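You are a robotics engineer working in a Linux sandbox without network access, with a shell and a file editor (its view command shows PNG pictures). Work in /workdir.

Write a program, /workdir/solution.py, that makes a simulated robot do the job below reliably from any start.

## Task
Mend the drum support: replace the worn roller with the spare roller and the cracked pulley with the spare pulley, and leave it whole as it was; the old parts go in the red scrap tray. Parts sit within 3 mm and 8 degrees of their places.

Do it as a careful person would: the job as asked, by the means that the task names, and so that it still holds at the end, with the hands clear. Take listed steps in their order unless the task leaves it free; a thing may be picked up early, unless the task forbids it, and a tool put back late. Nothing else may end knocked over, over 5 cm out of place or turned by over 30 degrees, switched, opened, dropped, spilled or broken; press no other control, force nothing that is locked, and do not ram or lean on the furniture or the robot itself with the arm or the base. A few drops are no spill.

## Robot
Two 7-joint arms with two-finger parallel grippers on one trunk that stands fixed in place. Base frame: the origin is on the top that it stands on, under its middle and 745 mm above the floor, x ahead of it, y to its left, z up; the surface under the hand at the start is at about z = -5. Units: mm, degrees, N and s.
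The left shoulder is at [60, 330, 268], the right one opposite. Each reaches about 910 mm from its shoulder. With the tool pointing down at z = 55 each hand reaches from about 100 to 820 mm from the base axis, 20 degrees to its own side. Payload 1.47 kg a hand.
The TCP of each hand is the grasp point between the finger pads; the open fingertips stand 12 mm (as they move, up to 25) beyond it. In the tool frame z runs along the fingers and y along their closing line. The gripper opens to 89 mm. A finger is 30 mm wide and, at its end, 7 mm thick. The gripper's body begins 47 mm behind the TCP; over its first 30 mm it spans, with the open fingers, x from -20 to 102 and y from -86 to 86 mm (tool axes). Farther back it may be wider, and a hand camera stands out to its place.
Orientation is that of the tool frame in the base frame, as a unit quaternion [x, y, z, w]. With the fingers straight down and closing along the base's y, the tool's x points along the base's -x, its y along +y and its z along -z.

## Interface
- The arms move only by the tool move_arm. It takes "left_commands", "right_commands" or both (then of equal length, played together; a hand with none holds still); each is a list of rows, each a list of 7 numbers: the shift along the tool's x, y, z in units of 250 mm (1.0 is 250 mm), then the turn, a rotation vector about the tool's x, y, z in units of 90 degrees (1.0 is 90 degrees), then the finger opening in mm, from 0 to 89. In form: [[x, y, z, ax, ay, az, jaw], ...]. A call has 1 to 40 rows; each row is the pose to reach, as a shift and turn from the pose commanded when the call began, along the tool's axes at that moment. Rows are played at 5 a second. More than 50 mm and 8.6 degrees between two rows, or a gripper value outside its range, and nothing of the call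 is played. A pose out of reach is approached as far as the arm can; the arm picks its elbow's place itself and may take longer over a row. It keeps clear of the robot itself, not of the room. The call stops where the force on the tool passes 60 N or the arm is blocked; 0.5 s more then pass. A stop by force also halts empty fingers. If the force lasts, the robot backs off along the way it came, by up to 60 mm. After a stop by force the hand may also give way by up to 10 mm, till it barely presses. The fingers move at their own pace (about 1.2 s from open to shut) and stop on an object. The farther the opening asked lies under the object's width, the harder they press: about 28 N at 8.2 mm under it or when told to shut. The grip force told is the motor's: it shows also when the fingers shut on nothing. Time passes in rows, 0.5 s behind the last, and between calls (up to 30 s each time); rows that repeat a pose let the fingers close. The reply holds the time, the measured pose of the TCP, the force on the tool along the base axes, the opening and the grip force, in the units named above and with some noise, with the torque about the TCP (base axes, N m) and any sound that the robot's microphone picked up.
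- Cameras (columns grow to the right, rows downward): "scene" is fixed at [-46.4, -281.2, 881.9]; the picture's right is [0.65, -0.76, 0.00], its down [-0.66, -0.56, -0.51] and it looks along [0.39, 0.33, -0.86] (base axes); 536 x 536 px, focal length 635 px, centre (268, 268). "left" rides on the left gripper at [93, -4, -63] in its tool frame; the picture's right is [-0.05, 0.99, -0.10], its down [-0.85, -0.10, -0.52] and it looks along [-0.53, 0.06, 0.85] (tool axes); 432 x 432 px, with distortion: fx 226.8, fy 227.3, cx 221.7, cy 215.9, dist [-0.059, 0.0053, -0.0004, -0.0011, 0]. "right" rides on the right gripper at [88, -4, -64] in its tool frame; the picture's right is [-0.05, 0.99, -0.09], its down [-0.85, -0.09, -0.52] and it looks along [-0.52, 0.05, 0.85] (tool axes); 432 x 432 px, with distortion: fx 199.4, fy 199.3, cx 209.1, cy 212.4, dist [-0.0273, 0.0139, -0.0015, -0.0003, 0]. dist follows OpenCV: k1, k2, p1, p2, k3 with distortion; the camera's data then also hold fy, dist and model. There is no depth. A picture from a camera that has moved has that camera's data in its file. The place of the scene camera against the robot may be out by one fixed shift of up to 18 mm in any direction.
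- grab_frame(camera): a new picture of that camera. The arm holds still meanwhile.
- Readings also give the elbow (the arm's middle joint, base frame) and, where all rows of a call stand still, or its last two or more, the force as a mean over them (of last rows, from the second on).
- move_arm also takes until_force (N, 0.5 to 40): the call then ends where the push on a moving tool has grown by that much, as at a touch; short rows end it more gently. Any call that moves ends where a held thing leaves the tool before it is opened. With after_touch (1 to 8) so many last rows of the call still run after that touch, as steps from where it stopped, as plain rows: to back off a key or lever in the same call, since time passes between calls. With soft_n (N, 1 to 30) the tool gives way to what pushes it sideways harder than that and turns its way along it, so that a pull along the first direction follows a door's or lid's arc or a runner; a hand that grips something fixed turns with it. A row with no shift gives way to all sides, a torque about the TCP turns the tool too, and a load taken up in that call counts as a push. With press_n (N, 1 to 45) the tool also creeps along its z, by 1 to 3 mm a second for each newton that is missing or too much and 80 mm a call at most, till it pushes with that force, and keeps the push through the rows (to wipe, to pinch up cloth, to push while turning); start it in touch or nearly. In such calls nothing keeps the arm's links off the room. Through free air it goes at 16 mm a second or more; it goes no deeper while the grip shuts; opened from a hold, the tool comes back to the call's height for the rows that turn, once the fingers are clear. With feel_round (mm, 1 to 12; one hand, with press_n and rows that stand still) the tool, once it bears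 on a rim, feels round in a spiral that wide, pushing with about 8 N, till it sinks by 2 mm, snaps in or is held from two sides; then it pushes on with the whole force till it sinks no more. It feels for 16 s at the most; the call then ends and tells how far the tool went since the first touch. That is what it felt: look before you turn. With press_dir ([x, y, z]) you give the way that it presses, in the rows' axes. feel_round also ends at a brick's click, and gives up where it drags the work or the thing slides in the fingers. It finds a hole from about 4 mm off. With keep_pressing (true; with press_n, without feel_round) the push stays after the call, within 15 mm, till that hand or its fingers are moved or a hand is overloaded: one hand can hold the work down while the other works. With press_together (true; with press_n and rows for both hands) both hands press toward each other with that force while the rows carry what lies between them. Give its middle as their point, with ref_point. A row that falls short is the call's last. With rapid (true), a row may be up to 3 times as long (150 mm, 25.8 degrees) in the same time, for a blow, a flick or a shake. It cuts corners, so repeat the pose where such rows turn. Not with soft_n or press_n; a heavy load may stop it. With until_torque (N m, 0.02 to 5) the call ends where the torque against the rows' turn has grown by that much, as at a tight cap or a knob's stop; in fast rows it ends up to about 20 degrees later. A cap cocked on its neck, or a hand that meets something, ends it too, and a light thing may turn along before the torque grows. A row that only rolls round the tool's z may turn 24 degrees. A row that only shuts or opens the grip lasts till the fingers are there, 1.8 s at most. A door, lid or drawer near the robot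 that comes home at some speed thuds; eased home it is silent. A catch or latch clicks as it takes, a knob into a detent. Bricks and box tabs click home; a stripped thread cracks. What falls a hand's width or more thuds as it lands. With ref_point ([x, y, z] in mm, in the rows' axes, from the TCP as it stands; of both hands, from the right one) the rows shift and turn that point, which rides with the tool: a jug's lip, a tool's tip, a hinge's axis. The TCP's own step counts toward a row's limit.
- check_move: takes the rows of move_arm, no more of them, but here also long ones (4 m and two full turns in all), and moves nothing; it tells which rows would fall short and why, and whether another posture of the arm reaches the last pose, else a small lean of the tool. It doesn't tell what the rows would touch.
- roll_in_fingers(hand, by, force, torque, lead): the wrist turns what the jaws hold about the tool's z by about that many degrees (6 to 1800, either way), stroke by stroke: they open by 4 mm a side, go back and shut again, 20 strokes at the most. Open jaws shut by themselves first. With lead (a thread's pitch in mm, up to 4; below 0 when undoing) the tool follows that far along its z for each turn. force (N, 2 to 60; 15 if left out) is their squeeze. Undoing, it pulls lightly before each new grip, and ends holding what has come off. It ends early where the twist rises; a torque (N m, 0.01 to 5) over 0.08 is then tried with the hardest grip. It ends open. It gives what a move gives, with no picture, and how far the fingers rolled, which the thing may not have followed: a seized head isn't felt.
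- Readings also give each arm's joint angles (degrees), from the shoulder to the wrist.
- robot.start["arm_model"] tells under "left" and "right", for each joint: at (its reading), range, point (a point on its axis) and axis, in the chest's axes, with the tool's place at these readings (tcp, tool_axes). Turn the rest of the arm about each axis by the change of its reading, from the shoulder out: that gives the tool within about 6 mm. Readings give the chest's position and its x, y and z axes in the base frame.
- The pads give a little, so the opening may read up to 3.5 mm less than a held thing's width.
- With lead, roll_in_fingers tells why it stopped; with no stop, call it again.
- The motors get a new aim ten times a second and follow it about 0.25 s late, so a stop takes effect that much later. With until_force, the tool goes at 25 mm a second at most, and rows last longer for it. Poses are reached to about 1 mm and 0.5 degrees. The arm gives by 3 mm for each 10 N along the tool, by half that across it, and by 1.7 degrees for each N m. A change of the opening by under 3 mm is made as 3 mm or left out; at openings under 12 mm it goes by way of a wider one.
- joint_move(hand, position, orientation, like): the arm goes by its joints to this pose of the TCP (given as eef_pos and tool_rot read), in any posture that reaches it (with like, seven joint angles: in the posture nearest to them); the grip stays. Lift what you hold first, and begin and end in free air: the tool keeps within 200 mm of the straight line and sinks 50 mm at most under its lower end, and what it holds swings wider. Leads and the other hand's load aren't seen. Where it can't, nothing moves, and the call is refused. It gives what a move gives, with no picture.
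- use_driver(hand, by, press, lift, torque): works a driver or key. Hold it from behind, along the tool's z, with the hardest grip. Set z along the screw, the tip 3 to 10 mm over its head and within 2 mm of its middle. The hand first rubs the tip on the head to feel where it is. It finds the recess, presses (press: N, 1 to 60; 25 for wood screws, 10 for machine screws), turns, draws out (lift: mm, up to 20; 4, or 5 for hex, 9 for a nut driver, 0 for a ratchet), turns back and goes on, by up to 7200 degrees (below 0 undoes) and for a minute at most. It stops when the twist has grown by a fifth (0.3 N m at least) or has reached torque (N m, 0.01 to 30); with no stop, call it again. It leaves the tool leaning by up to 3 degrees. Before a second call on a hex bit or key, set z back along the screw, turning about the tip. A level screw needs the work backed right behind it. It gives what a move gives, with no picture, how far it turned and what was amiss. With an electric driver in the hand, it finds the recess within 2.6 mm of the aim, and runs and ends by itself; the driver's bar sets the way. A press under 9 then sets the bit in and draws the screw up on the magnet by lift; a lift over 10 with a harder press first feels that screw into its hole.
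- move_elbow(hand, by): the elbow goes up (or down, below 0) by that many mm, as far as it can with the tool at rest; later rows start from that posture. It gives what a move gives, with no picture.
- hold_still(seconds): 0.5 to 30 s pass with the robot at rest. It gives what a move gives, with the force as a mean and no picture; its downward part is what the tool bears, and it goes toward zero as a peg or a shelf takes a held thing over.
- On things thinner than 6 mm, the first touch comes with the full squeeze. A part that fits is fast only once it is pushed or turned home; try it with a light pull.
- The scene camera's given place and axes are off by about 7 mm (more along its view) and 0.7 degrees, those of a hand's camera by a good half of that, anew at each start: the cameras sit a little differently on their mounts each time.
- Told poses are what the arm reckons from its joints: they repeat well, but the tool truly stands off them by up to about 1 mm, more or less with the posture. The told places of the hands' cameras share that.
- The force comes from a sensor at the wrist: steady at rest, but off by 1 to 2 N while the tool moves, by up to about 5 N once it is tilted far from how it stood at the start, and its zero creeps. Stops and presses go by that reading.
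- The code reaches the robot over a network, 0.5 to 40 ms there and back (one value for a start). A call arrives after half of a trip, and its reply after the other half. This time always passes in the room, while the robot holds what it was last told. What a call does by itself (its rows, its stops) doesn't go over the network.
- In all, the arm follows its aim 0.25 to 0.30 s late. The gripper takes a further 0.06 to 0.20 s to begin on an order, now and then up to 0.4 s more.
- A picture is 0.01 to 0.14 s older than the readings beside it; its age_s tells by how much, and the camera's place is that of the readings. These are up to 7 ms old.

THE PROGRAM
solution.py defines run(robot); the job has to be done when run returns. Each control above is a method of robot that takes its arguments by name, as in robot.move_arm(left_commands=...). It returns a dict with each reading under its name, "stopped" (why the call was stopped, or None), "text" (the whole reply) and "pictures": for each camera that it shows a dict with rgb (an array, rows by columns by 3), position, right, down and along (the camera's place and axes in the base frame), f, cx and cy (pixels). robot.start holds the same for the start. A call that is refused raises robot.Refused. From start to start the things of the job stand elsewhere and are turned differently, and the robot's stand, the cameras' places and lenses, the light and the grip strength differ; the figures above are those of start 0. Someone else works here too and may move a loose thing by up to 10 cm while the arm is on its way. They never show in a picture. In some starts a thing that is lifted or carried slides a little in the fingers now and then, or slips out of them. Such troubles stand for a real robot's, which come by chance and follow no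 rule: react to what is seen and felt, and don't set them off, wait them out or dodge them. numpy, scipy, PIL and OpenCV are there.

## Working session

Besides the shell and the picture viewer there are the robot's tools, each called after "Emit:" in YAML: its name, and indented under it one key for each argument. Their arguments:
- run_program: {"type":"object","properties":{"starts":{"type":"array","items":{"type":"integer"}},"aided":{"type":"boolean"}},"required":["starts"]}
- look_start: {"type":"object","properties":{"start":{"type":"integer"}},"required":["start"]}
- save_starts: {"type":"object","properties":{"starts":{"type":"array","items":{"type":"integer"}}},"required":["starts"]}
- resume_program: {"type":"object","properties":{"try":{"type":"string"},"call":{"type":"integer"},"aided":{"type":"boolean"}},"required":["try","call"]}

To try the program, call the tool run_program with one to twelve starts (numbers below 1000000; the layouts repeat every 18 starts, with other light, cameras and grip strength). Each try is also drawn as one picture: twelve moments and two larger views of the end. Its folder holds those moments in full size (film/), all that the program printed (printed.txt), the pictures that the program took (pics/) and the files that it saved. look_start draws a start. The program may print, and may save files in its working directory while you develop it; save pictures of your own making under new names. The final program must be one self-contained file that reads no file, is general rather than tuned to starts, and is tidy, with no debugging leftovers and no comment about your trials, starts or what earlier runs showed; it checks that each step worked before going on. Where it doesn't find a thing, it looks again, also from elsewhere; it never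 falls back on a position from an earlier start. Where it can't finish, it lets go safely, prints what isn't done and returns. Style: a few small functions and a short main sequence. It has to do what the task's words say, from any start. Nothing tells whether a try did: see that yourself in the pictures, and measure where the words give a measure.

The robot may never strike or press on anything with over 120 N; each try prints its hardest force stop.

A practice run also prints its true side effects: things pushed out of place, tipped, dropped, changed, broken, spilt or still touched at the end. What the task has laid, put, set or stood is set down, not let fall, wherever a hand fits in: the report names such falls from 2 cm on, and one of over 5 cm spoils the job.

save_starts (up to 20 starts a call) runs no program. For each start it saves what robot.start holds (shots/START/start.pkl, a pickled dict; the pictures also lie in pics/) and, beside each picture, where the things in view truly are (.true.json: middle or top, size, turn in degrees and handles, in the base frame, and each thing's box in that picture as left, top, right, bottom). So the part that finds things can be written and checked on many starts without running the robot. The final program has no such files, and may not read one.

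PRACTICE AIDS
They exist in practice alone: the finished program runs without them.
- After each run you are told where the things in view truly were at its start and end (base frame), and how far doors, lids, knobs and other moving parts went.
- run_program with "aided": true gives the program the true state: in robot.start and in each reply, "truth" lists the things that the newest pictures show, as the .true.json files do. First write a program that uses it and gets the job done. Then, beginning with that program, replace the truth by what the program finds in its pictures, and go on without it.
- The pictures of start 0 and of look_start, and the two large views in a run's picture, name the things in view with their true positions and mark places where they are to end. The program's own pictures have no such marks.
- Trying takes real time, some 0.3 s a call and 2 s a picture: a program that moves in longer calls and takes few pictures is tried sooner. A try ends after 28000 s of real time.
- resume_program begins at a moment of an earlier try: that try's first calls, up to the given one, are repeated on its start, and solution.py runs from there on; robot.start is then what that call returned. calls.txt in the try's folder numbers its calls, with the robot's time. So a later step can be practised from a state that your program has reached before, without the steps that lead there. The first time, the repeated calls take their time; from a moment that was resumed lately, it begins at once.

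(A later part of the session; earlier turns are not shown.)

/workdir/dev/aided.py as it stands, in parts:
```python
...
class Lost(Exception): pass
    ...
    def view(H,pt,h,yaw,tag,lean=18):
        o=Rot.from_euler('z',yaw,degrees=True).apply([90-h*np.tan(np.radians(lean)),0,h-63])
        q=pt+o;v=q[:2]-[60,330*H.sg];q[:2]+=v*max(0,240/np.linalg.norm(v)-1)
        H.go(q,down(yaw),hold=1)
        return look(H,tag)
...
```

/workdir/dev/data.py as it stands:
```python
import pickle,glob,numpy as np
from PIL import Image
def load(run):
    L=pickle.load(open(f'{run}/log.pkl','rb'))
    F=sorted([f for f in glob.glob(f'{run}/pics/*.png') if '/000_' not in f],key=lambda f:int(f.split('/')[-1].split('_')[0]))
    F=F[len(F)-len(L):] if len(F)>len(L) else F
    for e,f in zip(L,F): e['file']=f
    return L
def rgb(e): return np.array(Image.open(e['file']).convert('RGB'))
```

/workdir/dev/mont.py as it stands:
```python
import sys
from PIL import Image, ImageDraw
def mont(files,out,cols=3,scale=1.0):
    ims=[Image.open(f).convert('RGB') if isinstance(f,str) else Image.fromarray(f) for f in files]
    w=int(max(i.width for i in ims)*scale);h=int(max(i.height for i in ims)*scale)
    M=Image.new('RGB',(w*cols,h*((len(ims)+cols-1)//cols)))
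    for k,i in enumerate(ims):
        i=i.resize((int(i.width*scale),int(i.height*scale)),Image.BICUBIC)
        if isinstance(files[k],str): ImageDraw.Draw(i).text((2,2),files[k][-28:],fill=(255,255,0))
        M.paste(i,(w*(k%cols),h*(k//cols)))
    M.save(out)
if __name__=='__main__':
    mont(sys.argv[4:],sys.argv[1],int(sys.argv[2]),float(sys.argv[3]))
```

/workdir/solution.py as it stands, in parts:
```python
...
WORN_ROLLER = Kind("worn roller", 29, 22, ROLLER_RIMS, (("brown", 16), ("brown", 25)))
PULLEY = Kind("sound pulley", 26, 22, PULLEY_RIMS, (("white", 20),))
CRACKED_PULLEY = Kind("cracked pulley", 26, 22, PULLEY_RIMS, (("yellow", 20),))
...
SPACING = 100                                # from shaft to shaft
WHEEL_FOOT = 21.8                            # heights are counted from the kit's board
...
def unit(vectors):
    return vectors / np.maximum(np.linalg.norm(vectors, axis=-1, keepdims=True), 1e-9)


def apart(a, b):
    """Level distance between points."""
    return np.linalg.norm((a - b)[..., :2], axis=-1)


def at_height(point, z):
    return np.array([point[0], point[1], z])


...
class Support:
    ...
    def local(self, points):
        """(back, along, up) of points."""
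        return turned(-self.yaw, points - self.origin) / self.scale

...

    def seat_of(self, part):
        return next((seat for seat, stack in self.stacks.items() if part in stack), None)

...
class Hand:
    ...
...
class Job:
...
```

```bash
        self.read(robot.start)
        self.clear_z = self.pos[2]

    def read(self, reply):
        self.pos = np.array(reply[self.name + "_eef_pos"], float)
        self.rot = Rotation.from_quat(reply[self.name + "_tool_rot"])
        self.gap = reply[self.name + "_finger_gap"]
        self.snapped |= any(line.startswith("heard") and "snap" in line for line in reply["text"].splitlines())
        if self.load:
            self.load.centre = self.pos + self.rot.apply(self.load_offset)
            if "left the tool" in reply["text"] or self.gap < self.jaw + 3:
                self.load, self.load_lean = None, 0.0
                raise Setback("it slipped out of the fingers")
        return reply["stopped"]

    def play(self, rows, **options):
        self.resting = False
        return self.read(self.robot.move_arm(**{self.name + "_commands": rows}, **options))

    def angles(self):
        """Yaw, lean and roll, the yaw counted round the way that the wrist can turn."""
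        yaw, pitch, roll = (self.rot * pointing_down(0).inv()).as_euler("ZYX", degrees=True)
        return np.array([self.side * ((self.side * yaw + 20) % 360 - 20), -pitch, roll])

    def bearing(self, point):
        """How far inward from straight ahead the arm swings to reach a point."""
        x, y, _ = point - self.shoulder
        return np.degrees(np.arctan2(-self.side * y, x))

    def easy_yaw(self, point, facing):
        """A yaw that keeps the camera in front of the work and the wrist off its stop."""
        return self.side * max(self.side * facing + 35, 65 - self.bearing(point))

    def rows(self, pos, yaw=None, lean=0.0, step=30):
        start = self.angles()
        turn = np.zeros(3) if yaw is None else [yaw, lean, 0] - start
        count = int(min(40, 1 + max(np.linalg.norm(pos - self.pos) / step, np.linalg.norm(turn) / 7.5)))
        rows = []
        for share in np.arange(1, count + 1) / count:
            shift = self.rot.inv().apply(pos - self.pos) * share
            twist = (self.rot.inv() * pointing_down(*(start + turn * share))).as_rotvec(degrees=True)
            rows.append(np.r_[shift / 250, twist / 90, self.jaw].tolist())
        return rows

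    def move(self, pos, yaw=None, lean=0.0, step=30):
        rows = self.rows(pos, yaw, lean, step)
        stopped = self.play((rows + rows[-1:])[:40])
        require(not stopped, f"the {self.name} arm was stopped: {stopped}")

    def rise(self):
        if self.pos[2] < self.clear_z - 3:
            self.move(at_height(self.pos, self.clear_z), step=10 if self.load else 20)

    def travel(self, pos, yaw, lean=0.0):
        """Go to a point, or to above it, passing over the work."""
        self.rise()
        self.move(at_height(pos, max(pos[2], self.clear_z)), yaw, lean)

    def reaches(self, pos, yaw, lean):
        reply = self.robot.check_move(**{self.name + "_commands": self.rows(pos, yaw, lean)})
        return "every row is in reach" in reply["text"]

    def feel_to(self, pos, force=4):
        """Go slowly toward a point till something is touched."""
        self.play(self.rows(pos, step=force), until_force=force)

    def press(self, force, seconds, way=-UP, **options):
        self.play([[0, 0, 0, 0, 0, 0, self.jaw]] * int(np.clip(5 * seconds, 2, 40)), press_n=force,
                  press_dir=self.rot.inv().apply(unit(way)).tolist(), **options)

    def set_jaw(self, opening):
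        self.jaw = float(np.clip(opening, 0, 89))
        self.play([[0, 0, 0, 0, 0, 0, self.jaw]] * 2)

    def release(self):
        self.load, self.load_lean = None, 0.0
        self.set_jaw(self.gap + 10)

    def rest(self, pos, facing):
        """Wait at a point with the elbow turned inward, away from the room."""
        yaw, bearing = self.easy_yaw(pos, facing), self.bearing(pos)
        if self.pos[2] < pos[2] - 40:
            self.travel(pos, yaw)
        posture = [bearing - 35, -20, 35, 130, 0, 60, bearing + self.side * yaw - 200]
        try:
            self.read(self.robot.joint_move(hand=self.name, position=pos.tolist(), like=list(map(float, posture)),
                                            orientation=pointing_down(yaw).as_quat().tolist()))
        except self.robot.Refused:
            self.travel(pos, yaw)
        self.resting = True

    def look(self):
        return View(self.robot.grab_frame(camera=self.name)["pictures"][self.name], self.mount)

    def look_at(self, point, height, facing, slant=22, turn=0):
        """Look at a point from a height above it, slanting by an angle from the vertical."""
        yaw = self.easy_yaw(point, facing) + self.side * turn
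        pos = point + turned(yaw, [90 - height * np.tan(np.radians(slant)), 0, height - 63])
        pos += unit(at_height(pos - self.shoulder, 0)) * max(0, 240 - apart(pos, self.shoulder))
        if not self.load:
            self.jaw = 89.0
        self.travel(pos, yaw)
        return self.look()


class Job:
    """The two hands and what is known about the things."""

    def __init__(self, robot):
        self.hands = {side: Hand(robot, side) for side in (1, -1)}
        kinds = {-1: (ROLLER, COLLAR, CAP), 0: (CRACKED_PULLEY, CAP), 1: (ROLLER, COLLAR, CAP)}
        self.support = Support(np.zeros(3), 0.0, 1.0, {seat: list(map(Part, kinds[seat])) for seat in kinds})
        self.worn_seat = self.tray = None
        self.loose = []

    def rest(self, hand):
        if not hand.resting:
            hand.rest(at_height(self.support.point(310 * hand.side, 50), 240), self.support.yaw)

    def use(self, side):
        """The hand of one side, with the other one out of its way."""
        self.rest(self.hands[-side])
        return self.hands[side]

    def hand_for(self, *points):
        return self.use(1 if self.support.local(np.mean(points, 0))[1] > -45 else -1)


# ---------------------------------------------------------------- finding the support

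def match_support(view, support, near, reach, tolerance):
    """The support as placed by the top parts of its two outermost stacks, or None."""
    seats = [seat for seat, stack in support.stacks.items() if stack]
    tops = support.tops()
    right, left = (view.sightings(kind, support.scale, at_height(near, centre[2]), reach)[:8]
                   for kind, centre in (tops[0], tops[-1]))
    best, best_score = None, 0.3
    for (_, a), (_, b) in product(right, left):
        scale = apart(a, b) / (SPACING * (seats[-1] - seats[0]))
        yaw = np.degrees(np.arctan2(a[0] - b[0], b[1] - a[1]))
        if abs(scale - support.scale) < tolerance and abs(yaw - support.yaw) < 75:
            origin = at_height(a + (a - b) * seats[0] / (seats[-1] - seats[0]), support.origin[2])
            guess = replace(support, origin=origin, yaw=yaw, scale=scale)
            score = fit([view], guess.shapes(), scale, SLIDE, 2)[1]
            if score > best_score:
                best, best_score = guess, score
    return best


def find_support(job):
    """Look the bench over till the support is seen, and take its height by touch."""
    for hand in job.hands.values():
        hand.rest(np.array([330.0, 270.0 * hand.side, 260.0]), 0)
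        hand.resting = False
    hand, nominal = job.hands[1], job.support
    for x, y in ((340, 20), (340, 140), (340, -90), (260, 20), (420, 20)):
        view = hand.look_at(np.array([x, y, 60.0]), 320, 0)
        guesses = (match_support(view, replace(nominal, scale=scale), np.array([x, y, 0.0]), 330, 0.08)
                   for scale in (0.97, 0.9, 1.04))
        job.support = next(filter(None, guesses), nominal)
        if job.support is not nominal:
            break
    require(job.support is not nominal, "the drum support is not to be seen")
    support, hand = job.support, job.use(1)
    touch = support.cap_top(0) + UP * fingertip(0)
    for each in job.hands.values():
        each.clear_z = touch[2] + 45
    hand.jaw = 0.0
    hand.travel(touch, hand.easy_yaw(touch, support.yaw))
    hand.feel_to(touch - UP * 20, force=3)
    require(hand.pos[2] > touch[2] - 18, "the middle cap was not felt")
    support.origin[2] += hand.pos[2] - touch[2]
    for each in job.hands.values():
        each.clear_z = hand.pos[2] + 26


def adjust(job, hand, seen):
    """Solve for the support's place and size and the camera's mount from (view, seat, pixel)."""
    touched = job.support.cap_top(0)[2]

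    def misfit(values):
        support = job.support
        support.origin[:2], support.yaw, support.scale, hand.mount = values[:2], values[2], values[3], values[4:]
        support.origin[2] += touched - support.cap_top(0)[2]
        errors = [hand.mount / [4, 4, 5, 0.4, 0.4, 0.4]]
        for view, seat, pixel in seen:
            view.correct(hand.mount)
            centre = support.place(seat, support.stacks[seat][-1])
            errors.append((view.project(centre) - pixel) * np.linalg.norm(centre - view.eye) / view.picture["f"] / 0.4)
        return np.concatenate(errors)

    first = np.r_[job.support.origin[:2], job.support.yaw, job.support.scale, hand.mount]
    misfit(least_squares(misfit, first, loss="soft_l1", x_scale="jac").x)


def calibrate(job, hand):
    """Learn how a camera sits on its hand by looking at the three caps from several sides."""
    support, seen = job.support, []
    for height, slant, turn in ((270, 20, 0), (170, 25, 90), (150, 25, 170), (115, 38, 170),
                                (115, 38, 85), (115, 38, 0), (150, 25, 0)):
        view = hand.look_at(support.cap_top(0), height, support.yaw, slant, turn)
        for seat, (_, centre) in zip(support.stacks, support.tops()):
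            for _, rough in view.sightings(CAP, support.scale, centre, 45)[:1]:
                shift, score = fit([view], [(CAP, rough)], support.scale, SLIDE, 2)
                if score > 0.55:
                    seen.append((view, seat, view.project(rough + shift[:3])))
        if len(seen) > 2:
            adjust(job, hand, seen)
    require(len(seen) > 9, f"the {hand.name} camera does not see the caps well")
    return view


def survey(job):
    """Find the support, calibrate both cameras on it and tell which roller is worn."""
    find_support(job)
    views = [calibrate(job, job.use(side)) for side in (1, -1)]
    support = job.support

    def wear(seat):
        centre = support.place(seat, support.stacks[seat][0])
        return sum(view.likeness(WORN_ROLLER, support.scale, centre) - view.likeness(ROLLER, support.scale, centre)
                   for view in views)

    job.worn_seat = max((1, -1), key=wear)
    require(wear(job.worn_seat) > wear(-job.worn_seat) + 0.3, "the worn roller cannot be told from the sound one")
    support.stacks[job.worn_seat][0].kind = WORN_ROLLER


def locate_support(job, hand):
    """See where the support stands now: it is loose on its board."""
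    support = job.support
    for height, turn in ((150, 0), (220, 40), (300, 0)):
        view = hand.look_at(support.point(0, up=SHAFT_TOP[0]), height, support.yaw, 22, turn)
        seen = match_support(view, support, support.origin, 250, 0.04)
        if seen:
            seen.scale = support.scale
            motion, _ = fit([view], seen.tops(), seen.scale, SLIDE_AND_TURN, 1.5)
            pivot = np.mean([centre for _, centre in seen.tops()], 0)
            support.origin = pivot + motion[:3] + turned(motion[5], seen.origin - pivot)
            support.yaw = seen.yaw + motion[5]
            return view
    raise Setback("the support is not to be seen as it should be")


def line_up(job, hand, seat, z):
    """Bring the load, or else the empty fingers, over a shaft, with the TCP at height z."""
    support = job.support
    yaw = hand.easy_yaw(support.point(seat * SPACING), support.yaw)
    offset = pointing_down(yaw, hand.load_lean).apply(hand.load_offset) if hand.load else 0

    def aim():
        return at_height(support.point(seat * SPACING) - offset, z)

    hand.travel(aim(), yaw, hand.load_lean)
    hand.feel_to(aim())
    for _ in range(3):
        shift, score = fit([hand.look()], support.shapes(), support.scale, SLIDE, 1.5)
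        if score > 0.15 and np.linalg.norm(shift) < 3:
            support.origin = support.origin + shift[:3]
        if apart(aim(), hand.pos) < 0.6:
            break
        hand.move(aim(), yaw, hand.load_lean)


# ---------------------------------------------------------------- finding loose things

def search(job, point, height, slant):
    """Views of a point, then of its surroundings, then of the whole board, each with its aim."""
    support = job.support
    back, along, up = support.local(point)
    around = [(along + a, back + b) for a, b in ((0, 0), (0, -110), (-110, 0), (110, 0), (0, 110))]
    board = [(a, b) for a in (-300, 0, 300) for b in (-80, 60)]
    yield job.hand_for(point).look_at(point, height, support.yaw, slant), point
    for index, (a, b) in enumerate(around + board):
        aim = support.point(np.clip(a, -360, 360), np.clip(b, -150, 90), up)
        yield job.hand_for(aim).look_at(aim, 320, support.yaw, turn=0 if index % 2 else 50), aim


def spot(job, view, part, near, reach):
    """The centre of the likeliest such part in a view that is none of the other known parts."""
    support, kind = job.support, part.kind
    others = [centre for other, centre in support.shapes() if other is kind]
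    others += [other.centre for other in job.loose if other.kind is kind and other is not part]
    best, best_score = None, 0.42
    for level in LEVELS:
        z = support.point(0, up=level + kind.height / 2)[2]
        for _, centre in view.sightings(kind, support.scale, at_height(near, z), reach)[:4]:
            if all(apart(centre, other) > 22 for other in others):
                shift, score = fit([view], [(kind, centre)], support.scale, SLIDE, 1.5)
                if score > best_score:
                    best, best_score = centre + shift[:3], score
    return best


def find(job, part):
    """Find a loose part; returns a view from above it."""
    support, kind = job.support, part.kind
    near = support.point(-300 * np.sign(support.local(job.tray)[1])) if part.centre is None else part.centre
    near = at_height(near, support.point(0, up=kind.height)[2])
    for view, aim in search(job, near, *((300, 22) if part.centre is None else (200, 14))):
        centre = spot(job, view, part, aim, 240)
        if centre is not None and (apart(centre, aim) > 25 or view.eye[2] - centre[2] > 250):
            view = job.hand_for(centre).look_at(centre, 200, support.yaw, 14)
            centre = spot(job, view, part, centre, 80)
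        if centre is not None:
            part.centre = centre
            return view
    raise Setback(f"the {kind.name} is not to be seen")


def find_tray(job):
    """Find the red tray; returns the view, the direction of its length and its half sizes."""
    support = job.support
    near = support.point(270, up=TRAY_RIM) if job.tray is None else job.tray
    for view, aim in search(job, near, 300, 20):
        for _ in range(3):
            grid = level_grid(aim, 300)
            red = coloured(view.sample(view.lab, grid), "red").astype(np.uint8)
            patches, _ = cv2.findContours(red, cv2.RETR_EXTERNAL, cv2.CHAIN_APPROX_SIMPLE)
            patch = max(patches, key=cv2.contourArea, default=None)
            if patch is None or cv2.contourArea(patch) < 7000:
                break
            middle, (length, width), angle = cv2.minAreaRect(patch)
            centre = grid[0, 0] + [*middle, 0]
            if apart(centre, aim) < 25 and min(length, width) > 85:
                job.tray = centre
                return view, angle + 90 * (width > length), np.sort([length, width])[::-1] / 2
            view, aim = job.hand_for(centre).look_at(centre, 300, support.yaw, 20), centre
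    raise Setback("the red tray is not to be seen")


def clearest(view, places, radius, costs=0.0):
    """Of some places, the one with the least lying on and round it."""
    disc = np.vstack([RING * r for r in np.linspace(3, radius, 14)])
    return places[np.argmin(view.clutter(places[:, None] + disc) + costs)]


def in_tray(job, part):
    find(job, part)
    _, angle, half_sizes = find_tray(job)
    return (np.abs(turned(-angle, part.centre - job.tray)[:2]) < half_sizes - 15).all()


# ---------------------------------------------------------------- taking and leaving parts

def grasp_point(job, part, yaw, lean):
    """Where the TCP goes for the pads to cover a part with the fingertips just above its foot."""
    radius, height = part.kind.radius * job.support.scale, part.kind.height * job.support.scale
    tips = part.centre + UP * (1.5 + 15 * np.sin(np.radians(lean)) - height / 2)
    pos = tips - pointing_down(yaw, lean).apply([0, 0, fingertip(2 * radius)])
    return pos


def choose_grasp(job, hand, part, view):
    """The yaw and lean in reach at which fingers and camera have the most room."""
    support, radius = job.support, part.kind.radius * job.support.scale
    pads = [(x, side * (radius + y), 0) for x in range(-18, 19, 3) for y in range(7, 20, 2) for side in (1, -1)]
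    body = [(-100, 0, 0), (-60, 0, 0), (0, 60, 0), (0, -60, 0)]
    easy, options = hand.easy_yaw(part.centre, support.yaw), []
    for yaw, lean in product(hand.side * np.arange(abs(easy), 285, 15), (0, 8, 16, 24)):
        pos = grasp_point(job, part, yaw, lean)
        if apart(pos - pointing_down(yaw, lean).apply([0, 0, 200]), hand.shoulder) > 195:
            back, along, _ = support.local(part.centre + turned(yaw, body)).T
            room = np.hypot(back, np.maximum(abs(along) - SPACING, 0)).min()
            cost = view.clutter(part.centre + turned(yaw, pads)[None])[0] + max(0, 45 - room) / 100
            cost += sum(0.3 * np.cos(np.radians(yaw - blocked)) ** 8 for blocked in part.blocked_yaws)
            options.append((cost + abs(yaw - easy) / 2000 + lean / 50, yaw, lean))
    for _, yaw, lean in sorted(options)[:30]:
        if hand.reaches(grasp_point(job, part, yaw, lean), yaw, lean):
            return yaw, lean
    raise Setback(f"the {part.kind.name} is out of reach")


def grip(job, hand, part):
    """Lower the open fingers round a part, shut them and see how the part sits in them."""
    scale, (yaw, lean, _) = job.support.scale, hand.angles()
    pos = grasp_point(job, part, yaw, lean)
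    hand.feel_to(pos, force=5)
    if hand.pos[2] > pos[2] + part.kind.height / 3:
        part.blocked_yaws.append(yaw)
        raise Setback("the fingers met something on their way down")
    if hand.pos[2] > pos[2] + 1:
        hand.move(hand.pos + UP * (1 + fingertip(2 * part.kind.radius * scale) - fingertip(hand.gap)))
    hand.set_jaw(2 * part.kind.radius * scale - 11)
    if abs(hand.gap - 2 * part.kind.radius * scale) > 4.5:
        hand.set_jaw(hand.jaw + 23)
        raise Setback("it was not between the fingers")
    across = hand.rot.apply([0, 1, 0])
    view = hand.look()
    motion, score = fit([view], [(part.kind, part.centre)], scale, SLIDE, 2)
    tilted, better = fit([view], [(part.kind, part.centre)], scale, np.vstack([SLIDE, np.r_[0, 0, 0, 4 * across]]), 3)
    if better > score + 0.1 and abs(tilted[3:] @ across) > 5:
        motion = tilted
    hand.load, hand.load_lean = part, lean + motion[3:] @ across
    hand.load_offset = hand.rot.inv().apply(part.centre + motion[:3] - hand.pos)


def hold_down(job, hand, seat):
    """Keep the support on the board with shut fingers on a cap, leaning away from the other hand."""
    yaw, lean = job.support.yaw + hand.side * 240, 20
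    rot = pointing_down(yaw, lean)
    pos = job.support.cap_top(seat) - rot.apply([12, 0, fingertip(0)])
    hand.jaw = 0.0
    hand.travel(pos + UP * 35, yaw, lean)
    hand.feel_to(pos - UP * 8, force=3)
    require(abs(hand.pos[2] - pos[2]) < 6, "the support could not be held down")
    hand.press(30, 1.2, way=rot.apply(UP) - UP, keep_pressing=True)


def take_off(job, hand, part, seat):
    """Grip the top part of a stack; a cap is pulled loose while the other hand holds the support."""
    support, helper = job.support, job.hands[-hand.side]
    locate_support(job, hand)
    hand.jaw = 2 * part.kind.radius * support.scale + 12
    line_up(job, hand, seat, hand.clear_z)
    part.centre = support.place(seat, part)
    if part.kind is CAP:
        hold_down(job, helper, seat + helper.side)
    grip(job, hand, part)
    if part.kind is CAP:
        hand.move(hand.pos + UP * 14, step=1.5)
        require(part.centre[2] > support.place(seat, part)[2] + 8, "the cap did not come loose")
    support.stacks[seat].remove(part)
    job.loose.append(part)
    job.rest(helper)


def pick_up(job, hand, part, view):
    """Grip a loose part, after a second look from over it has given its height."""
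    support, kind = job.support, part.kind
    yaw, lean = choose_grasp(job, hand, part, view)
    hand.jaw = 2 * kind.radius * support.scale + 12
    hand.travel(grasp_point(job, part, yaw, lean) + UP * 50, yaw, lean)
    close = hand.look()
    along_ray = np.r_[2 * unit(part.centre - view.eye), 0, 0, 0]
    shift, _ = fit([view, close], [(kind, part.centre)], support.scale, np.vstack([SLIDE / 3, along_ray]), 5)
    back, along, up = support.local(part.centre + shift[:3])
    up = next((level + kind.height / 2 for level in LEVELS if abs(level + kind.height / 2 - up) < 2.5), up)
    centre = support.point(along, back, up)
    shift, score = fit([close], [(kind, centre)], support.scale, SLIDE, 1.5)
    require(score > 0.3 and close.likeness(kind, support.scale, centre) > 0.6, "it is no longer where it was seen")
    part.centre = centre + shift[:3]
    hand.move(at_height(grasp_point(job, part, yaw, lean), hand.pos[2]), yaw, lean)
    grip(job, hand, part)


def take(job, part, goal):
    """Get a part into the hand that suits its way to a goal, and lift it."""
    hand = next((hand for hand in job.hands.values() if hand.load is part), None)
    seat = job.support.seat_of(part)
    if seat is not None:
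        if hand:
            hand.release()
        hand = job.use(job.worn_seat) if part.kind is CAP else job.hand_for(job.support.place(seat, part), goal)
        take_off(job, hand, part, seat)
    elif not hand:
        view = find(job, part)
        hand = job.hand_for(part.centre, goal)
        pick_up(job, hand, part, view)
    hand.rise()
    return job.use(hand.side)


def set_down(job, hand, place, yaw):
    """Lower the load on to a place till it bears, and let go."""
    centre = place + UP * hand.load.kind.height * job.support.scale / 2
    pos = centre - pointing_down(yaw, hand.load_lean).apply(hand.load_offset)
    hand.travel(pos, yaw, hand.load_lean)
    hand.feel_to(pos - UP * 15)
    require(hand.pos[2] < pos[2] + 10, "something is in the way where it was to be set down")
    hand.release()
    hand.rise()


def thread(job, hand, seat):
    """Slide the load down a shaft, feeling for the bore if it lands on the shaft's end."""
    support, part = job.support, hand.load
    home = support.place(seat, part)[2]
    entry = support.point(0, up=SHAFT_TOP[seat] + part.kind.height / 2)[2]
    locate_support(job, hand)
    line_up(job, hand, seat, entry + 9 - pointing_down(0, hand.load_lean).apply(hand.load_offset)[2])
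    hand.feel_to(hand.pos - UP * (part.centre[2] - home + 2))
    if part.centre[2] > entry - 3:
        hand.press(8, 0, feel_round=5)
    for force in (5, 8):
        if home + 2 < part.centre[2] < entry - 2:
            hand.press(force, 1 + (part.centre[2] - home) / 7, soft_n=1)
    require(part.centre[2] < home + 9, "it did not go down the shaft")
    hand.release()
    support.stacks[seat].append(part)
    job.loose = [other for other in job.loose if other is not part]
    hand.rise()


def press_home(job, hand, seat):
    """Push on a cap with shut fingers, harder and harder, till it clicks."""
    pos = job.support.cap_top(seat) + UP * fingertip(0)
    hand.travel(pos, hand.easy_yaw(pos, job.support.yaw))
    hand.set_jaw(0)
    hand.feel_to(pos - UP * 5, force=3)
    for force in (14, 26, 38, 45, 45):
        if not hand.snapped:
            hand.press(force, 1.4, soft_n=2)
    hand.rise()
    require(hand.snapped, "the cap did not click")


# ---------------------------------------------------------------- the steps of the job

def park(job, part):
    """Set a part down on a free place in front of the support."""
    support = job.support
    places = np.array([support.point(along, -92) for along in np.linspace(75, -105, 13) * job.worn_seat])
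    cramped = sum(apart(places, hand.shoulder) < 210 for hand in job.hands.values())
    view = job.use(job.worn_seat).look_at(support.point(0, -92), 250, support.yaw, 18)
    place = clearest(view, places, 50, cramped + np.arange(len(places)) * 0.003)
    hand = take(job, part, place)
    set_down(job, hand, place, hand.easy_yaw(place, support.yaw))


def scrap(job, part):
    """Lay a part in the emptier half of the tray, the fingers across its diagonal."""
    view, angle, (half_length, _) = find_tray(job)
    floor = at_height(job.tray, job.support.point(0, up=TRAY_FLOOR)[2])
    place = clearest(view, floor + np.outer([0.4, -0.4], turned(angle, [half_length, 0, 0])), 35)
    hand = take(job, part, place)
    easy = hand.easy_yaw(place, job.support.yaw)
    set_down(job, hand, place, easy + hand.side * (hand.side * (angle + 45 - easy) % 90))
    require(in_tray(job, part), "it does not lie in the tray")


def mount(job, part, seat):
    """Put a part on a shaft and check that it sits there; a cap is pressed till it clicks."""
    support = job.support
    if any(hand.load for hand in job.hands.values()):
        park(job, part)
    hand = job.use(job.worn_seat) if part in support.stacks[seat] else take(job, part, support.place(seat, part))
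    hand.snapped = False
    if hand.load:
        thread(job, hand, seat)
    if part.kind is CAP and not hand.snapped:
        press_home(job, hand, seat)
    centre = support.place(seat, part)
    view = hand.look_at(centre, 170, support.yaw, 14)
    if not any(apart(seen, centre) < 6 for _, seen in view.sightings(part.kind, support.scale, centre, 50)):
        support.stacks[seat].remove(part)
        raise Setback("it does not sit on its shaft")


def plan(job):
    """The steps of the job as (what is to be done, function, arguments)."""
    seat = job.worn_seat
    worn, collar, roller_cap = job.support.stacks[seat]
    cracked, pulley_cap = job.support.stacks[0]
    return [
        ("take the roller's cap off", park, roller_cap),
        ("take the collar off", park, collar),
        ("scrap the worn roller", scrap, worn),
        ("fit the spare roller", mount, Part(ROLLER), seat),
        ("take the pulley's cap off", park, pulley_cap),
        ("scrap the cracked pulley", scrap, cracked),
        ("fit the spare pulley", mount, Part(PULLEY), 0),
        ("put the collar back", mount, collar, seat),
        ("put the roller's cap back", mount, roller_cap, seat),
        ("put the pulley's cap back", mount, pulley_cap, 0),
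        ("check that both old parts lie in the tray", check_tray, worn, cracked),
    ]


def check_tray(job, *parts):
    for part in parts:
        if any(hand.load is part for hand in job.hands.values()) or not in_tray(job, part):
            scrap(job, part)


def attempt(job, title, step, *arguments):
    """Do a step, beginning it afresh after each setback; tells whether it got done."""
    for _ in range(TRIES):
        try:
            for hand in job.hands.values():
                hand.rise()
            step(job, *arguments)
            return True
        except Setback as trouble:
            print(f"Setback in the step '{title}': {trouble}.")
    return False


def stand_clear(job):
    """Set down whatever is still held and take both hands away."""
    for hand in job.hands.values():
        if hand.load:
            park(job, hand.load)
    for hand in job.hands.values():
        hand.jaw = 89.0
        job.rest(hand)


def run(robot):
    job = Job(robot)
    if not attempt(job, "survey the support", survey):
        print("Not done: the support could not be surveyed, so nothing was replaced.")
        return
    steps = plan(job)
    while steps and attempt(job, *steps[0]):
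        del steps[0]
    attempt(job, "stand clear", stand_clear)
    print("Not done: " + "; ".join(step[0] for step in steps) + "." if steps else "The drum support is mended.")
E
cat > dev/tspot.py <<'E'
import sys,time,pickle; sys.path[:0]=['dev','.']
from data import *
import solution as S
from solution import *
np.set_printoptions(suppress=True,precision=2,linewidth=200)
M=pickle.load(open('tmp/mounts.pkl','rb'))
KIND={'retaining cap':CAP,'thrust collar':COLLAR,'worn roller':WORN_ROLLER,'spare roller':ROLLER,'support roller':ROLLER,'cracked pulley':CRACKED_PULLEY,'spare pulley':PULLEY}
tp={};fp={}
for run in sorted({r for r,_ in M}):
    for e in load(run):
        w,*n=e['tag'].split();n=' '.join(n)
        if w not in('find','spares','left','final'):continue
        v=View(dict(e['pic'],rgb=rgb(e)),M[run,e['side']]);s=e['s'];zb=e['zb']
        for k in ([KIND[n]] if n else set(KIND.values())):
            T=[np.array(t['centre']) for t in e['truth'] if KIND.get(t['name']) is k]
            best={}
            for lv in LEVELS:
                for s0,c in v.sightings(k,s,at_height(e['pos'],zb+s*(lv+k.height/2)),150 if n else 240)[:4]:
                    d=[apart(c,t) for t in T]
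                    if d and min(d)<22 and abs(c[2]-T[np.argmin(d)][2])>14: continue
                    sh,sc=fit([v],[(k,c)],s,SLIDE,1.5)
                    if d and min(d)<22: best[np.argmin(d)]=max(best.get(np.argmin(d),(0,0)),(sc,s0))
                    else: fp.setdefault(k.name,[]).append((round(float(sc),2),round(float(s0),2),e['file'][9:],lv,v.project(c).round().tolist()))
            if n and T:
                i=np.argmin([apart(t,e['pos']) for t in T]);tp.setdefault((w,k.name,bool(T[i][2]-zb>22)),[]).append(best.get(i,(0,0)))
            if w=='spares' and k in(ROLLER,PULLEY):
                for i,t in enumerate(T):
                    if t[2]-zb<22: tp.setdefault((w,k.name,False),[]).append(best.get(i,(0,0)))
for k,a in sorted(tp.items()):a=np.array(a);print(k,len(a),'fit',np.sort(a[:,0])[:4],np.median(a[:,0]).round(2),'ring',np.sort(a[:,1])[:4],np.median(a[:,1]).round(2))
for k,a in fp.items():print('FP',k,len(a),sorted(a)[::-1][:4])
E
time python3 dev/tspot.py
```

```text
('find', 'cap', False) 22 fit [0.86 0.86 0.86 0.86] 0.88 ring [0.83 0.83 0.84 0.84] 0.86
('find', 'cap', True) 27 fit [0.42 0.8  0.8  0.8 ] 0.82 ring [0.4  0.73 0.73 0.73] 0.76
('find', 'collar', False) 11 fit [0.77 0.78 0.8  0.81] 0.82 ring [0.77 0.79 0.81 0.81] 0.82
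('find', 'collar', True) 13 fit [0.46 0.48 0.48 0.49] 0.49 ring [0.48 0.48 0.48 0.48] 0.49
('find', 'cracked pulley', True) 13 fit [0.6  0.61 0.61 0.62] 0.62 ring [0.5  0.52 0.53 0.53] 0.55
('find', 'sound pulley', False) 11 fit [0.61 0.76 0.78 0.79] 0.8 ring [0.69 0.76 0.78 0.81] 0.82
('find', 'sound roller', False) 11 fit [0.75 0.77 0.79 0.8 ] 0.8 ring [0.74 0.76 0.76 0.77] 0.78
('find', 'worn roller', True) 13 fit [0.59 0.6  0.62 0.64] 0.67 ring [0.54 0.57 0.58 0.59] 0.6
('left', 'cap', False) 26 fit [0.82 0.83 0.83 0.84] 0.86 ring [0.78 0.79 0.79 0.79] 0.82
('left', 'cap', True) 22 fit [0.63 0.67 0.67 0.67] 0.71 ring [0.55 0.56 0.56 0.56] 0.61
('left', 'collar', False) 13 fit [0.75 0.76 0.77 0.78] 0.79 ring [0.76 0.76 0.77 0.77] 0.78
('left', 'collar', True) 11 fit [0.49 0.49 0.49 0.5 ] 0.53 ring [0.36 0.37 0.41 0.41] 0.43
('left', 'cracked pulley', False) 11 fit [0.62 0.67 0.71 0.72] 0.73 ring [0.66 0.7  0.73 0.75] 0.75
('left', 'sound pulley', True) 11 fit [0.58 0.6  0.6  0.61] 0.62 ring [0.54 0.57 0.58 0.59] 0.6
('left', 'sound roller', True) 11 fit [0.62 0.64 0.64 0.65] 0.65 ring [0.56 0.56 0.58 0.58] 0.59
('left', 'worn roller', False) 13 fit [0.54 0.55 0.56 0.62] 0.64 ring [0.6  0.61 0.62 0.65] 0.67
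('spares', 'sound pulley', False) 13 fit [0.62 0.69 0.75 0.76] 0.78 ring [0.72 0.78 0.81 0.82] 0.83
('spares', 'sound roller', False) 13 fit [0.62 0.65 0.68 0.7 ] 0.73 ring [0.7  0.72 0.72 0.74] 0.76
FP collar 469 [(0.57, 0.65, 'start13/pics/035_right.png', 43.8, [400.0, 82.0]), (0.56, 0.63, 'start13/pics/035_right.png', 54.8, [400.0, 82.0]), (0.54, 0.61, 'start4/pics/035_right.png', 54.8, [386.0, 138.0]), (0.53, 0.6, 'start4/pics/035_right.png', 54.8, [349.0, 186.0])]
FP sound roller 15 [(0.47, 0.6, 'start3/pics/032_right.png', 43.8, [203.0, 218.0]), (0.44, 0.5, 'start15/pics/035_right.png', 43.8, [200.0, 219.0]), (0.41, 0.49, 'start3/pics/032_right.png', 54.8, [203.0, 218.0]), (0.41, 0.44, 'start15/pics/035_right.png', 54.8, [201.0, 219.0])]
FP sound pulley 158 [(0.75, 0.75, 'start5/pics/035_right.png', 21.8, [252.0, 178.0]), (0.68, 0.69, 'start5/pics/035_right.png', 16, [252.0, 179.0]), (0.64, 0.68, 'start6/pics/034_right.png', 16, [307.0, 195.0]), (0.63, 0.64, 'start15/pics/035_right.png', 16, [199.0, 221.0])]
FP cap 505 [(0.66, 0.5, 'start3/pics/032_right.png', 21.8, [309.0, 190.0]), (0.65, 0.65, 'start10/pics/265_left.png', 21.8, [267.0, 212.0]), (0.63, 0.43, 'start3/pics/032_right.png', 16, [309.0, 190.0]), (0.62, 0.64, 'start13/pics/257_left.png', 16, [247.0, 185.0])]
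FP worn roller 11 [(0.44, 0.43, 'start5/pics/265_left.png', 43.8, [310.0, 236.0]), (0.44, 0.32, 'start20/pics/255_left.png', 43.8, [321.0, 250.0]), (0.43, 0.4, 'start16/pics/079_left.png', -8.5, [217.0, 191.0]), (0.42, 0.42, 'start1/pics/074_left.png', -8.5, [207.0, 199.0])]
FP cracked pulley 22 [(0.55, 0.65, 'start4/pics/258_left.png', 43.8, [280.0, 247.0]), (0.55, 0.63, 'start10/pics/265_left.png', 43.8, [296.0, 238.0]), (0.54, 0.63, 'start13/pics/257_left.png', 43.8, [284.0, 215.0]), (0.52, 0.62, 'start16/pics/256_left.png', 43.8, [292.0, 251.0])]
real	2m36.091s
user	2m33.767s
sys	0m3.283s
```

```bash
cd /workdir && python3 - <<'E'
import sys; sys.path[:0]=['dev']
from mont import mont
import cv2,glob,numpy as np
F=[('start13/pics/035_right.png',[(400,82)]),('start4/pics/035_right.png',[(386,138),(349,186)]),('start3/pics/032_right.png',[(203,218),(309,190)]),('start5/pics/035_right.png',[(252,178)]),('start6/pics/034_right.png',[(307,195)]),('start10/pics/265_left.png',[(267,212),(296,238)])]
ims=[]
for f,P in F:
    im=cv2.imread(sorted(glob.glob('runs/0*_'+f))[-1])[...,::-1].copy()
    for p in P:cv2.circle(im,p,22,(255,0,255),1)
    ims.append(im)
mont(ims,'tmp/m.png',3,.9)
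E
```

```text
(no output)
```

View /workdir/tmp/m.png

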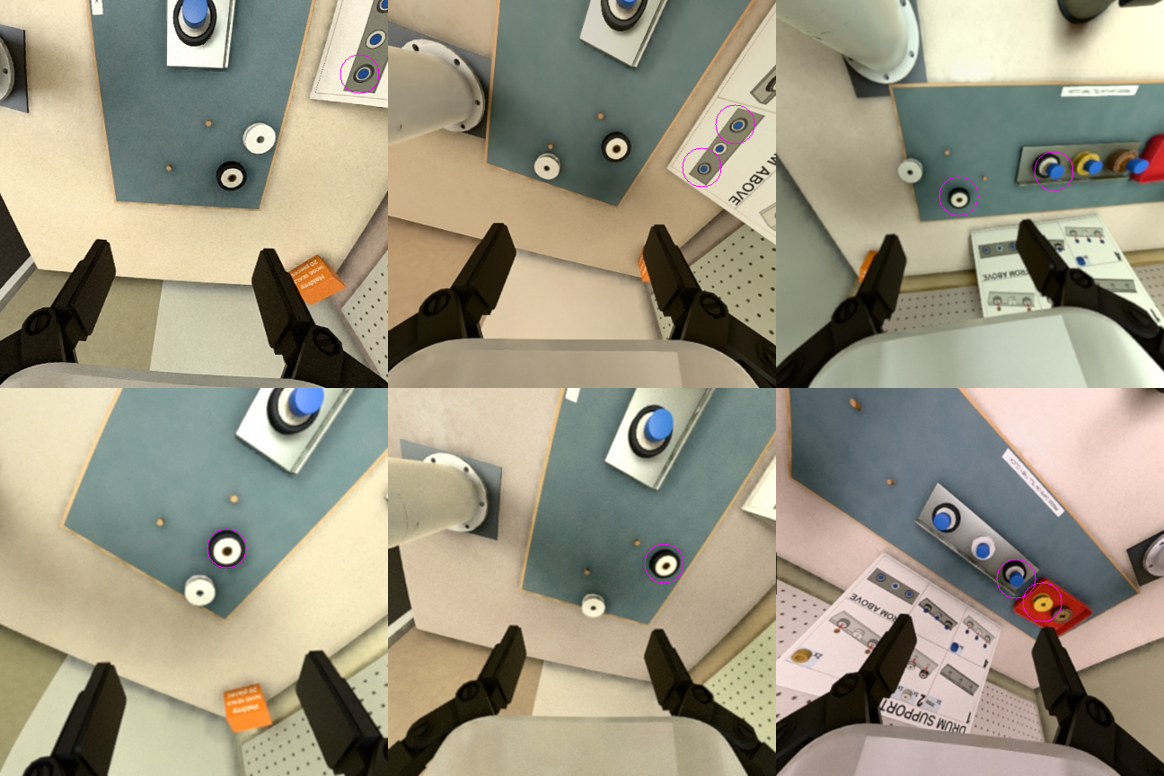

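```bash
cd /workdir && python3 - <<'E'
s=open('solution.py').read()
s=s.replace('PULLEY_RIMS, (("white", 20),))','PULLEY_RIMS, (("white", 13), ("white", 23)))')
s=s.replace('''    def seat_of(self, part):''','''    def bears(self, point, level):
        """Whether a part could rest at this level there: on the bench, the plate or a shaft."""
        back, along, _ = np.abs(self.local(point))
        if level >= WHEEL_FOOT:
            return np.hypot(back, min(along, abs(along - SPACING))) < 6
        return level <= 0 or (back < 55 and along < 160)

    def seat_of(self, part):''')
s=s.replace('''            if all(apart(centre, other) > 22 for other in others):
''','''            ray = unit(centre - view.eye)
            known = any(np.linalg.norm(np.cross(other - centre, ray)) < 18 for other in others)
            if support.bears(centre, level) and not known:
''')
s=s.replace("at_height(near, z), reach)[:4]:","at_height(near, z), reach)[:8]:")
open('solution.py','w').write(s)
s=open('dev/tspot.py').read()
s=s.replace("s=e['s'];zb=e['zb']","s=e['s'];zb=e['zb'];sup=Support(at_height(P,zb),Yw,s,{})")
s=s.replace("    for e in load(run):","""    TT={t['name']:np.array(t.get('centre')) for e in load(run)[:4] for t in e['truth']};P=TT['cracked pulley'];d=TT['worn roller']-P;Yw=np.degrees(np.arctan2(-d[0],d[1]))
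    for e in load(run):""")
s=s.replace("d=[apart(c,t) for t in T]","d=[np.linalg.norm(np.cross(t-c,unit(c-v.eye)))+4 for t in T]\n                    if not sup.bears(c,lv):continue")
open('dev/tspot.py','w').write(s)
E
cat > dev/trace.py <<'E'


# DEVTRACE
import pickle as _pk, time as _time
_run = run
def run(robot):
    log = []
    class Spy:
        def __getattr__(self, name):
            real = getattr(robot, name)
            if name in ('start', 'Refused'): return real
            def call(**kw):
                import inspect
                where = '>'.join(f.function for f in inspect.stack(0)[1:9][::-1] if f.function not in ('run', 'attempt', '<module>', 'play', 'main'))
                r = real(**kw)
                keep = {k: v for k, v in r.items() if k != 'pictures'}
                keep['pics'] = {c: {k: v for k, v in p.items() if k != 'rgb'} for c, p in r.get('pictures', {}).items()}
                j = JOB[0]
                log.append(dict(call=name, where=where, kw=kw, r=keep, cpu=_time.process_time(), sup=(j.support.origin.copy(), j.support.yaw, j.support.scale),
                                mounts={h.name: h.mount.copy() for h in j.hands.values()},
                                loads={h.name: (h.load.kind.name, h.load_offset.copy(), h.load_lean) for h in j.hands.values() if h.load}))
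                return r
            return call
    JOB = []
    init = Job.__init__
    def spy_init(self, robot):
        init(self, robot); JOB.append(self)
    Job.__init__ = spy_init
    try: _run(Spy())
    finally:
        Job.__init__ = init
        _pk.dump(log, open('trace.pkl', 'wb'))
E
cp solution.py dev/main.py; cat > dev/build.sh <<'E'
#!/bin/sh
# dev/main.py is the clean source; "build.sh t" appends the tracer
cd /workdir; if [ "$1" = t ]; then cat dev/main.py dev/trace.py > solution.py; else cp dev/main.py solution.py; fi; python3 -c "import solution"
E
chmod +x dev/build.sh; dev/build.sh t; python3 dev/tspot.py | cut -c1-220 | grep -v "'left'"
```

```text
('find', 'cap', False) 22 fit [0.86 0.86 0.86 0.86] 0.88 ring [0.83 0.83 0.84 0.84] 0.86
('find', 'cap', True) 27 fit [0.  0.8 0.8 0.8] 0.82 ring [0.   0.73 0.73 0.73] 0.76
('find', 'collar', False) 11 fit [0.77 0.78 0.8  0.81] 0.82 ring [0.77 0.79 0.81 0.81] 0.82
('find', 'collar', True) 13 fit [0.46 0.48 0.48 0.49] 0.49 ring [0.48 0.48 0.48 0.48] 0.49
('find', 'cracked pulley', True) 13 fit [0.6  0.61 0.61 0.62] 0.62 ring [0.5  0.52 0.53 0.53] 0.55
('find', 'sound pulley', False) 11 fit [0.61 0.76 0.78 0.79] 0.8 ring [0.69 0.76 0.78 0.81] 0.82
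('find', 'sound roller', False) 11 fit [0.75 0.77 0.79 0.8 ] 0.8 ring [0.74 0.76 0.76 0.77] 0.78
('find', 'worn roller', True) 13 fit [0.59 0.6  0.62 0.64] 0.67 ring [0.54 0.57 0.58 0.59] 0.6
('spares', 'sound pulley', False) 13 fit [0.62 0.69 0.75 0.76] 0.78 ring [0.72 0.78 0.81 0.82] 0.83
('spares', 'sound roller', False) 13 fit [0.62 0.65 0.68 0.7 ] 0.73 ring [0.7  0.72 0.72 0.74] 0.76
FP collar 136 [(0.46, 0.59, 'start13/pics/035_right.png', 0, [401.0, 82.0]), (0.45, 0.67, 'start3/pics/032_right.png', -8.5, [204.0, 221.0]), (0.45, 0.41, 'start10/pics/035_right.png', 0, [401.0, 147.0]), (0.44, 0.64, 's
FP sound pulley 31 [(0.58, 0.51, 'start15/pics/187_right.png', -8.5, [323.0, 168.0]), (0.56, 0.5, 'start5/pics/186_right.png', -8.5, [351.0, 154.0]), (0.56, 0.5, 'start18/pics/189_right.png', -8.5, [328.0, 151.0]), (0.56
FP cracked pulley 1 [(0.5, 0.55, 'start20/pics/140_left.png', -8.5, [297.0, 193.0])]
```

Emit:
run_program:
  starts: [36]

```text
start 36: the program ran to its end; ended at 415 s after 286 calls; force stops 0; side effects: none; picture: runs/013_start36/film.png
truly, at the start (base frame, mm): spare roller middle [328.0, -233.0, 14.0], turned -16.0 degrees; support roller middle [359.0, -35.0, 36.0], turned -91.0 degrees; spare pulley middle [318.0, -305.0, 14.0], turned -28.0 degrees; thrust collar middle [361.0, 163.0, 52.0], turned -91.0 degrees; thrust collar middle [359.0, -35.0, 52.0], turned -91.0 degrees; retaining cap middle [361.0, 163.0, 68.0], turned -91.0 degrees; retaining cap middle [359.0, -35.0, 68.0], turned -91.0 degrees; retaining cap middle [360.0, 64.0, 57.0], turned -91.0 degrees; worn roller middle [361.0, 163.0, 36.0], turned -91.0 degrees; cracked pulley middle [360.0, 64.0, 36.0], turned -91.0 degrees; scrap top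 [396.0, 343.0, 7.0], turned 98.0 degrees; red scrap tray middle [396.0, 343.0, 18.0], turned 98.0 degrees; drum support middle [366.0, 64.0, 38.0], turned -91.0 degrees; roller kit board middle [358.0, 50.0, 5.0], turned -91.0 degrees; leaflet middle [653.0, 11.0, 127.0], turned -94.0 degrees
truly, at the end (base frame, mm): spare roller middle [362.0, 164.0, 36.0], turned 84.0 degrees; support roller middle [359.0, -34.0, 36.0], turned -91.0 degrees; spare pulley middle [361.0, 64.0, 36.0], turned 25.0 degrees; retaining cap middle [362.0, 164.0, 68.0], turned -91.0 degrees; retaining cap middle [359.0, -34.0, 68.0], turned -91.0 degrees; retaining cap middle [360.0, 65.0, 57.0], turned -91.0 degrees; worn roller middle [389.0, 379.0, 18.0], turned 16.0 degrees; cracked pulley middle [398.0, 305.0, 18.0], turned 18.0 degrees; scrap top [396.0, 343.0, 7.0], turned 98.0 degrees; red scrap tray middle [396.0, 343.0, 18.0], turned 98.0 degrees; roller kit board middle [358.0, 51.0, 5.0], turned -91.0 degrees; drum support middle [366.0, 65.0, 38.0], turned -91.0 degrees; leaflet middle [653.0, 11.0, 127.0], turned -94.0 degrees; hose seal box middle [651.0, -547.0, 30.0], turned -64.0 degrees
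The drum support is mended.
```

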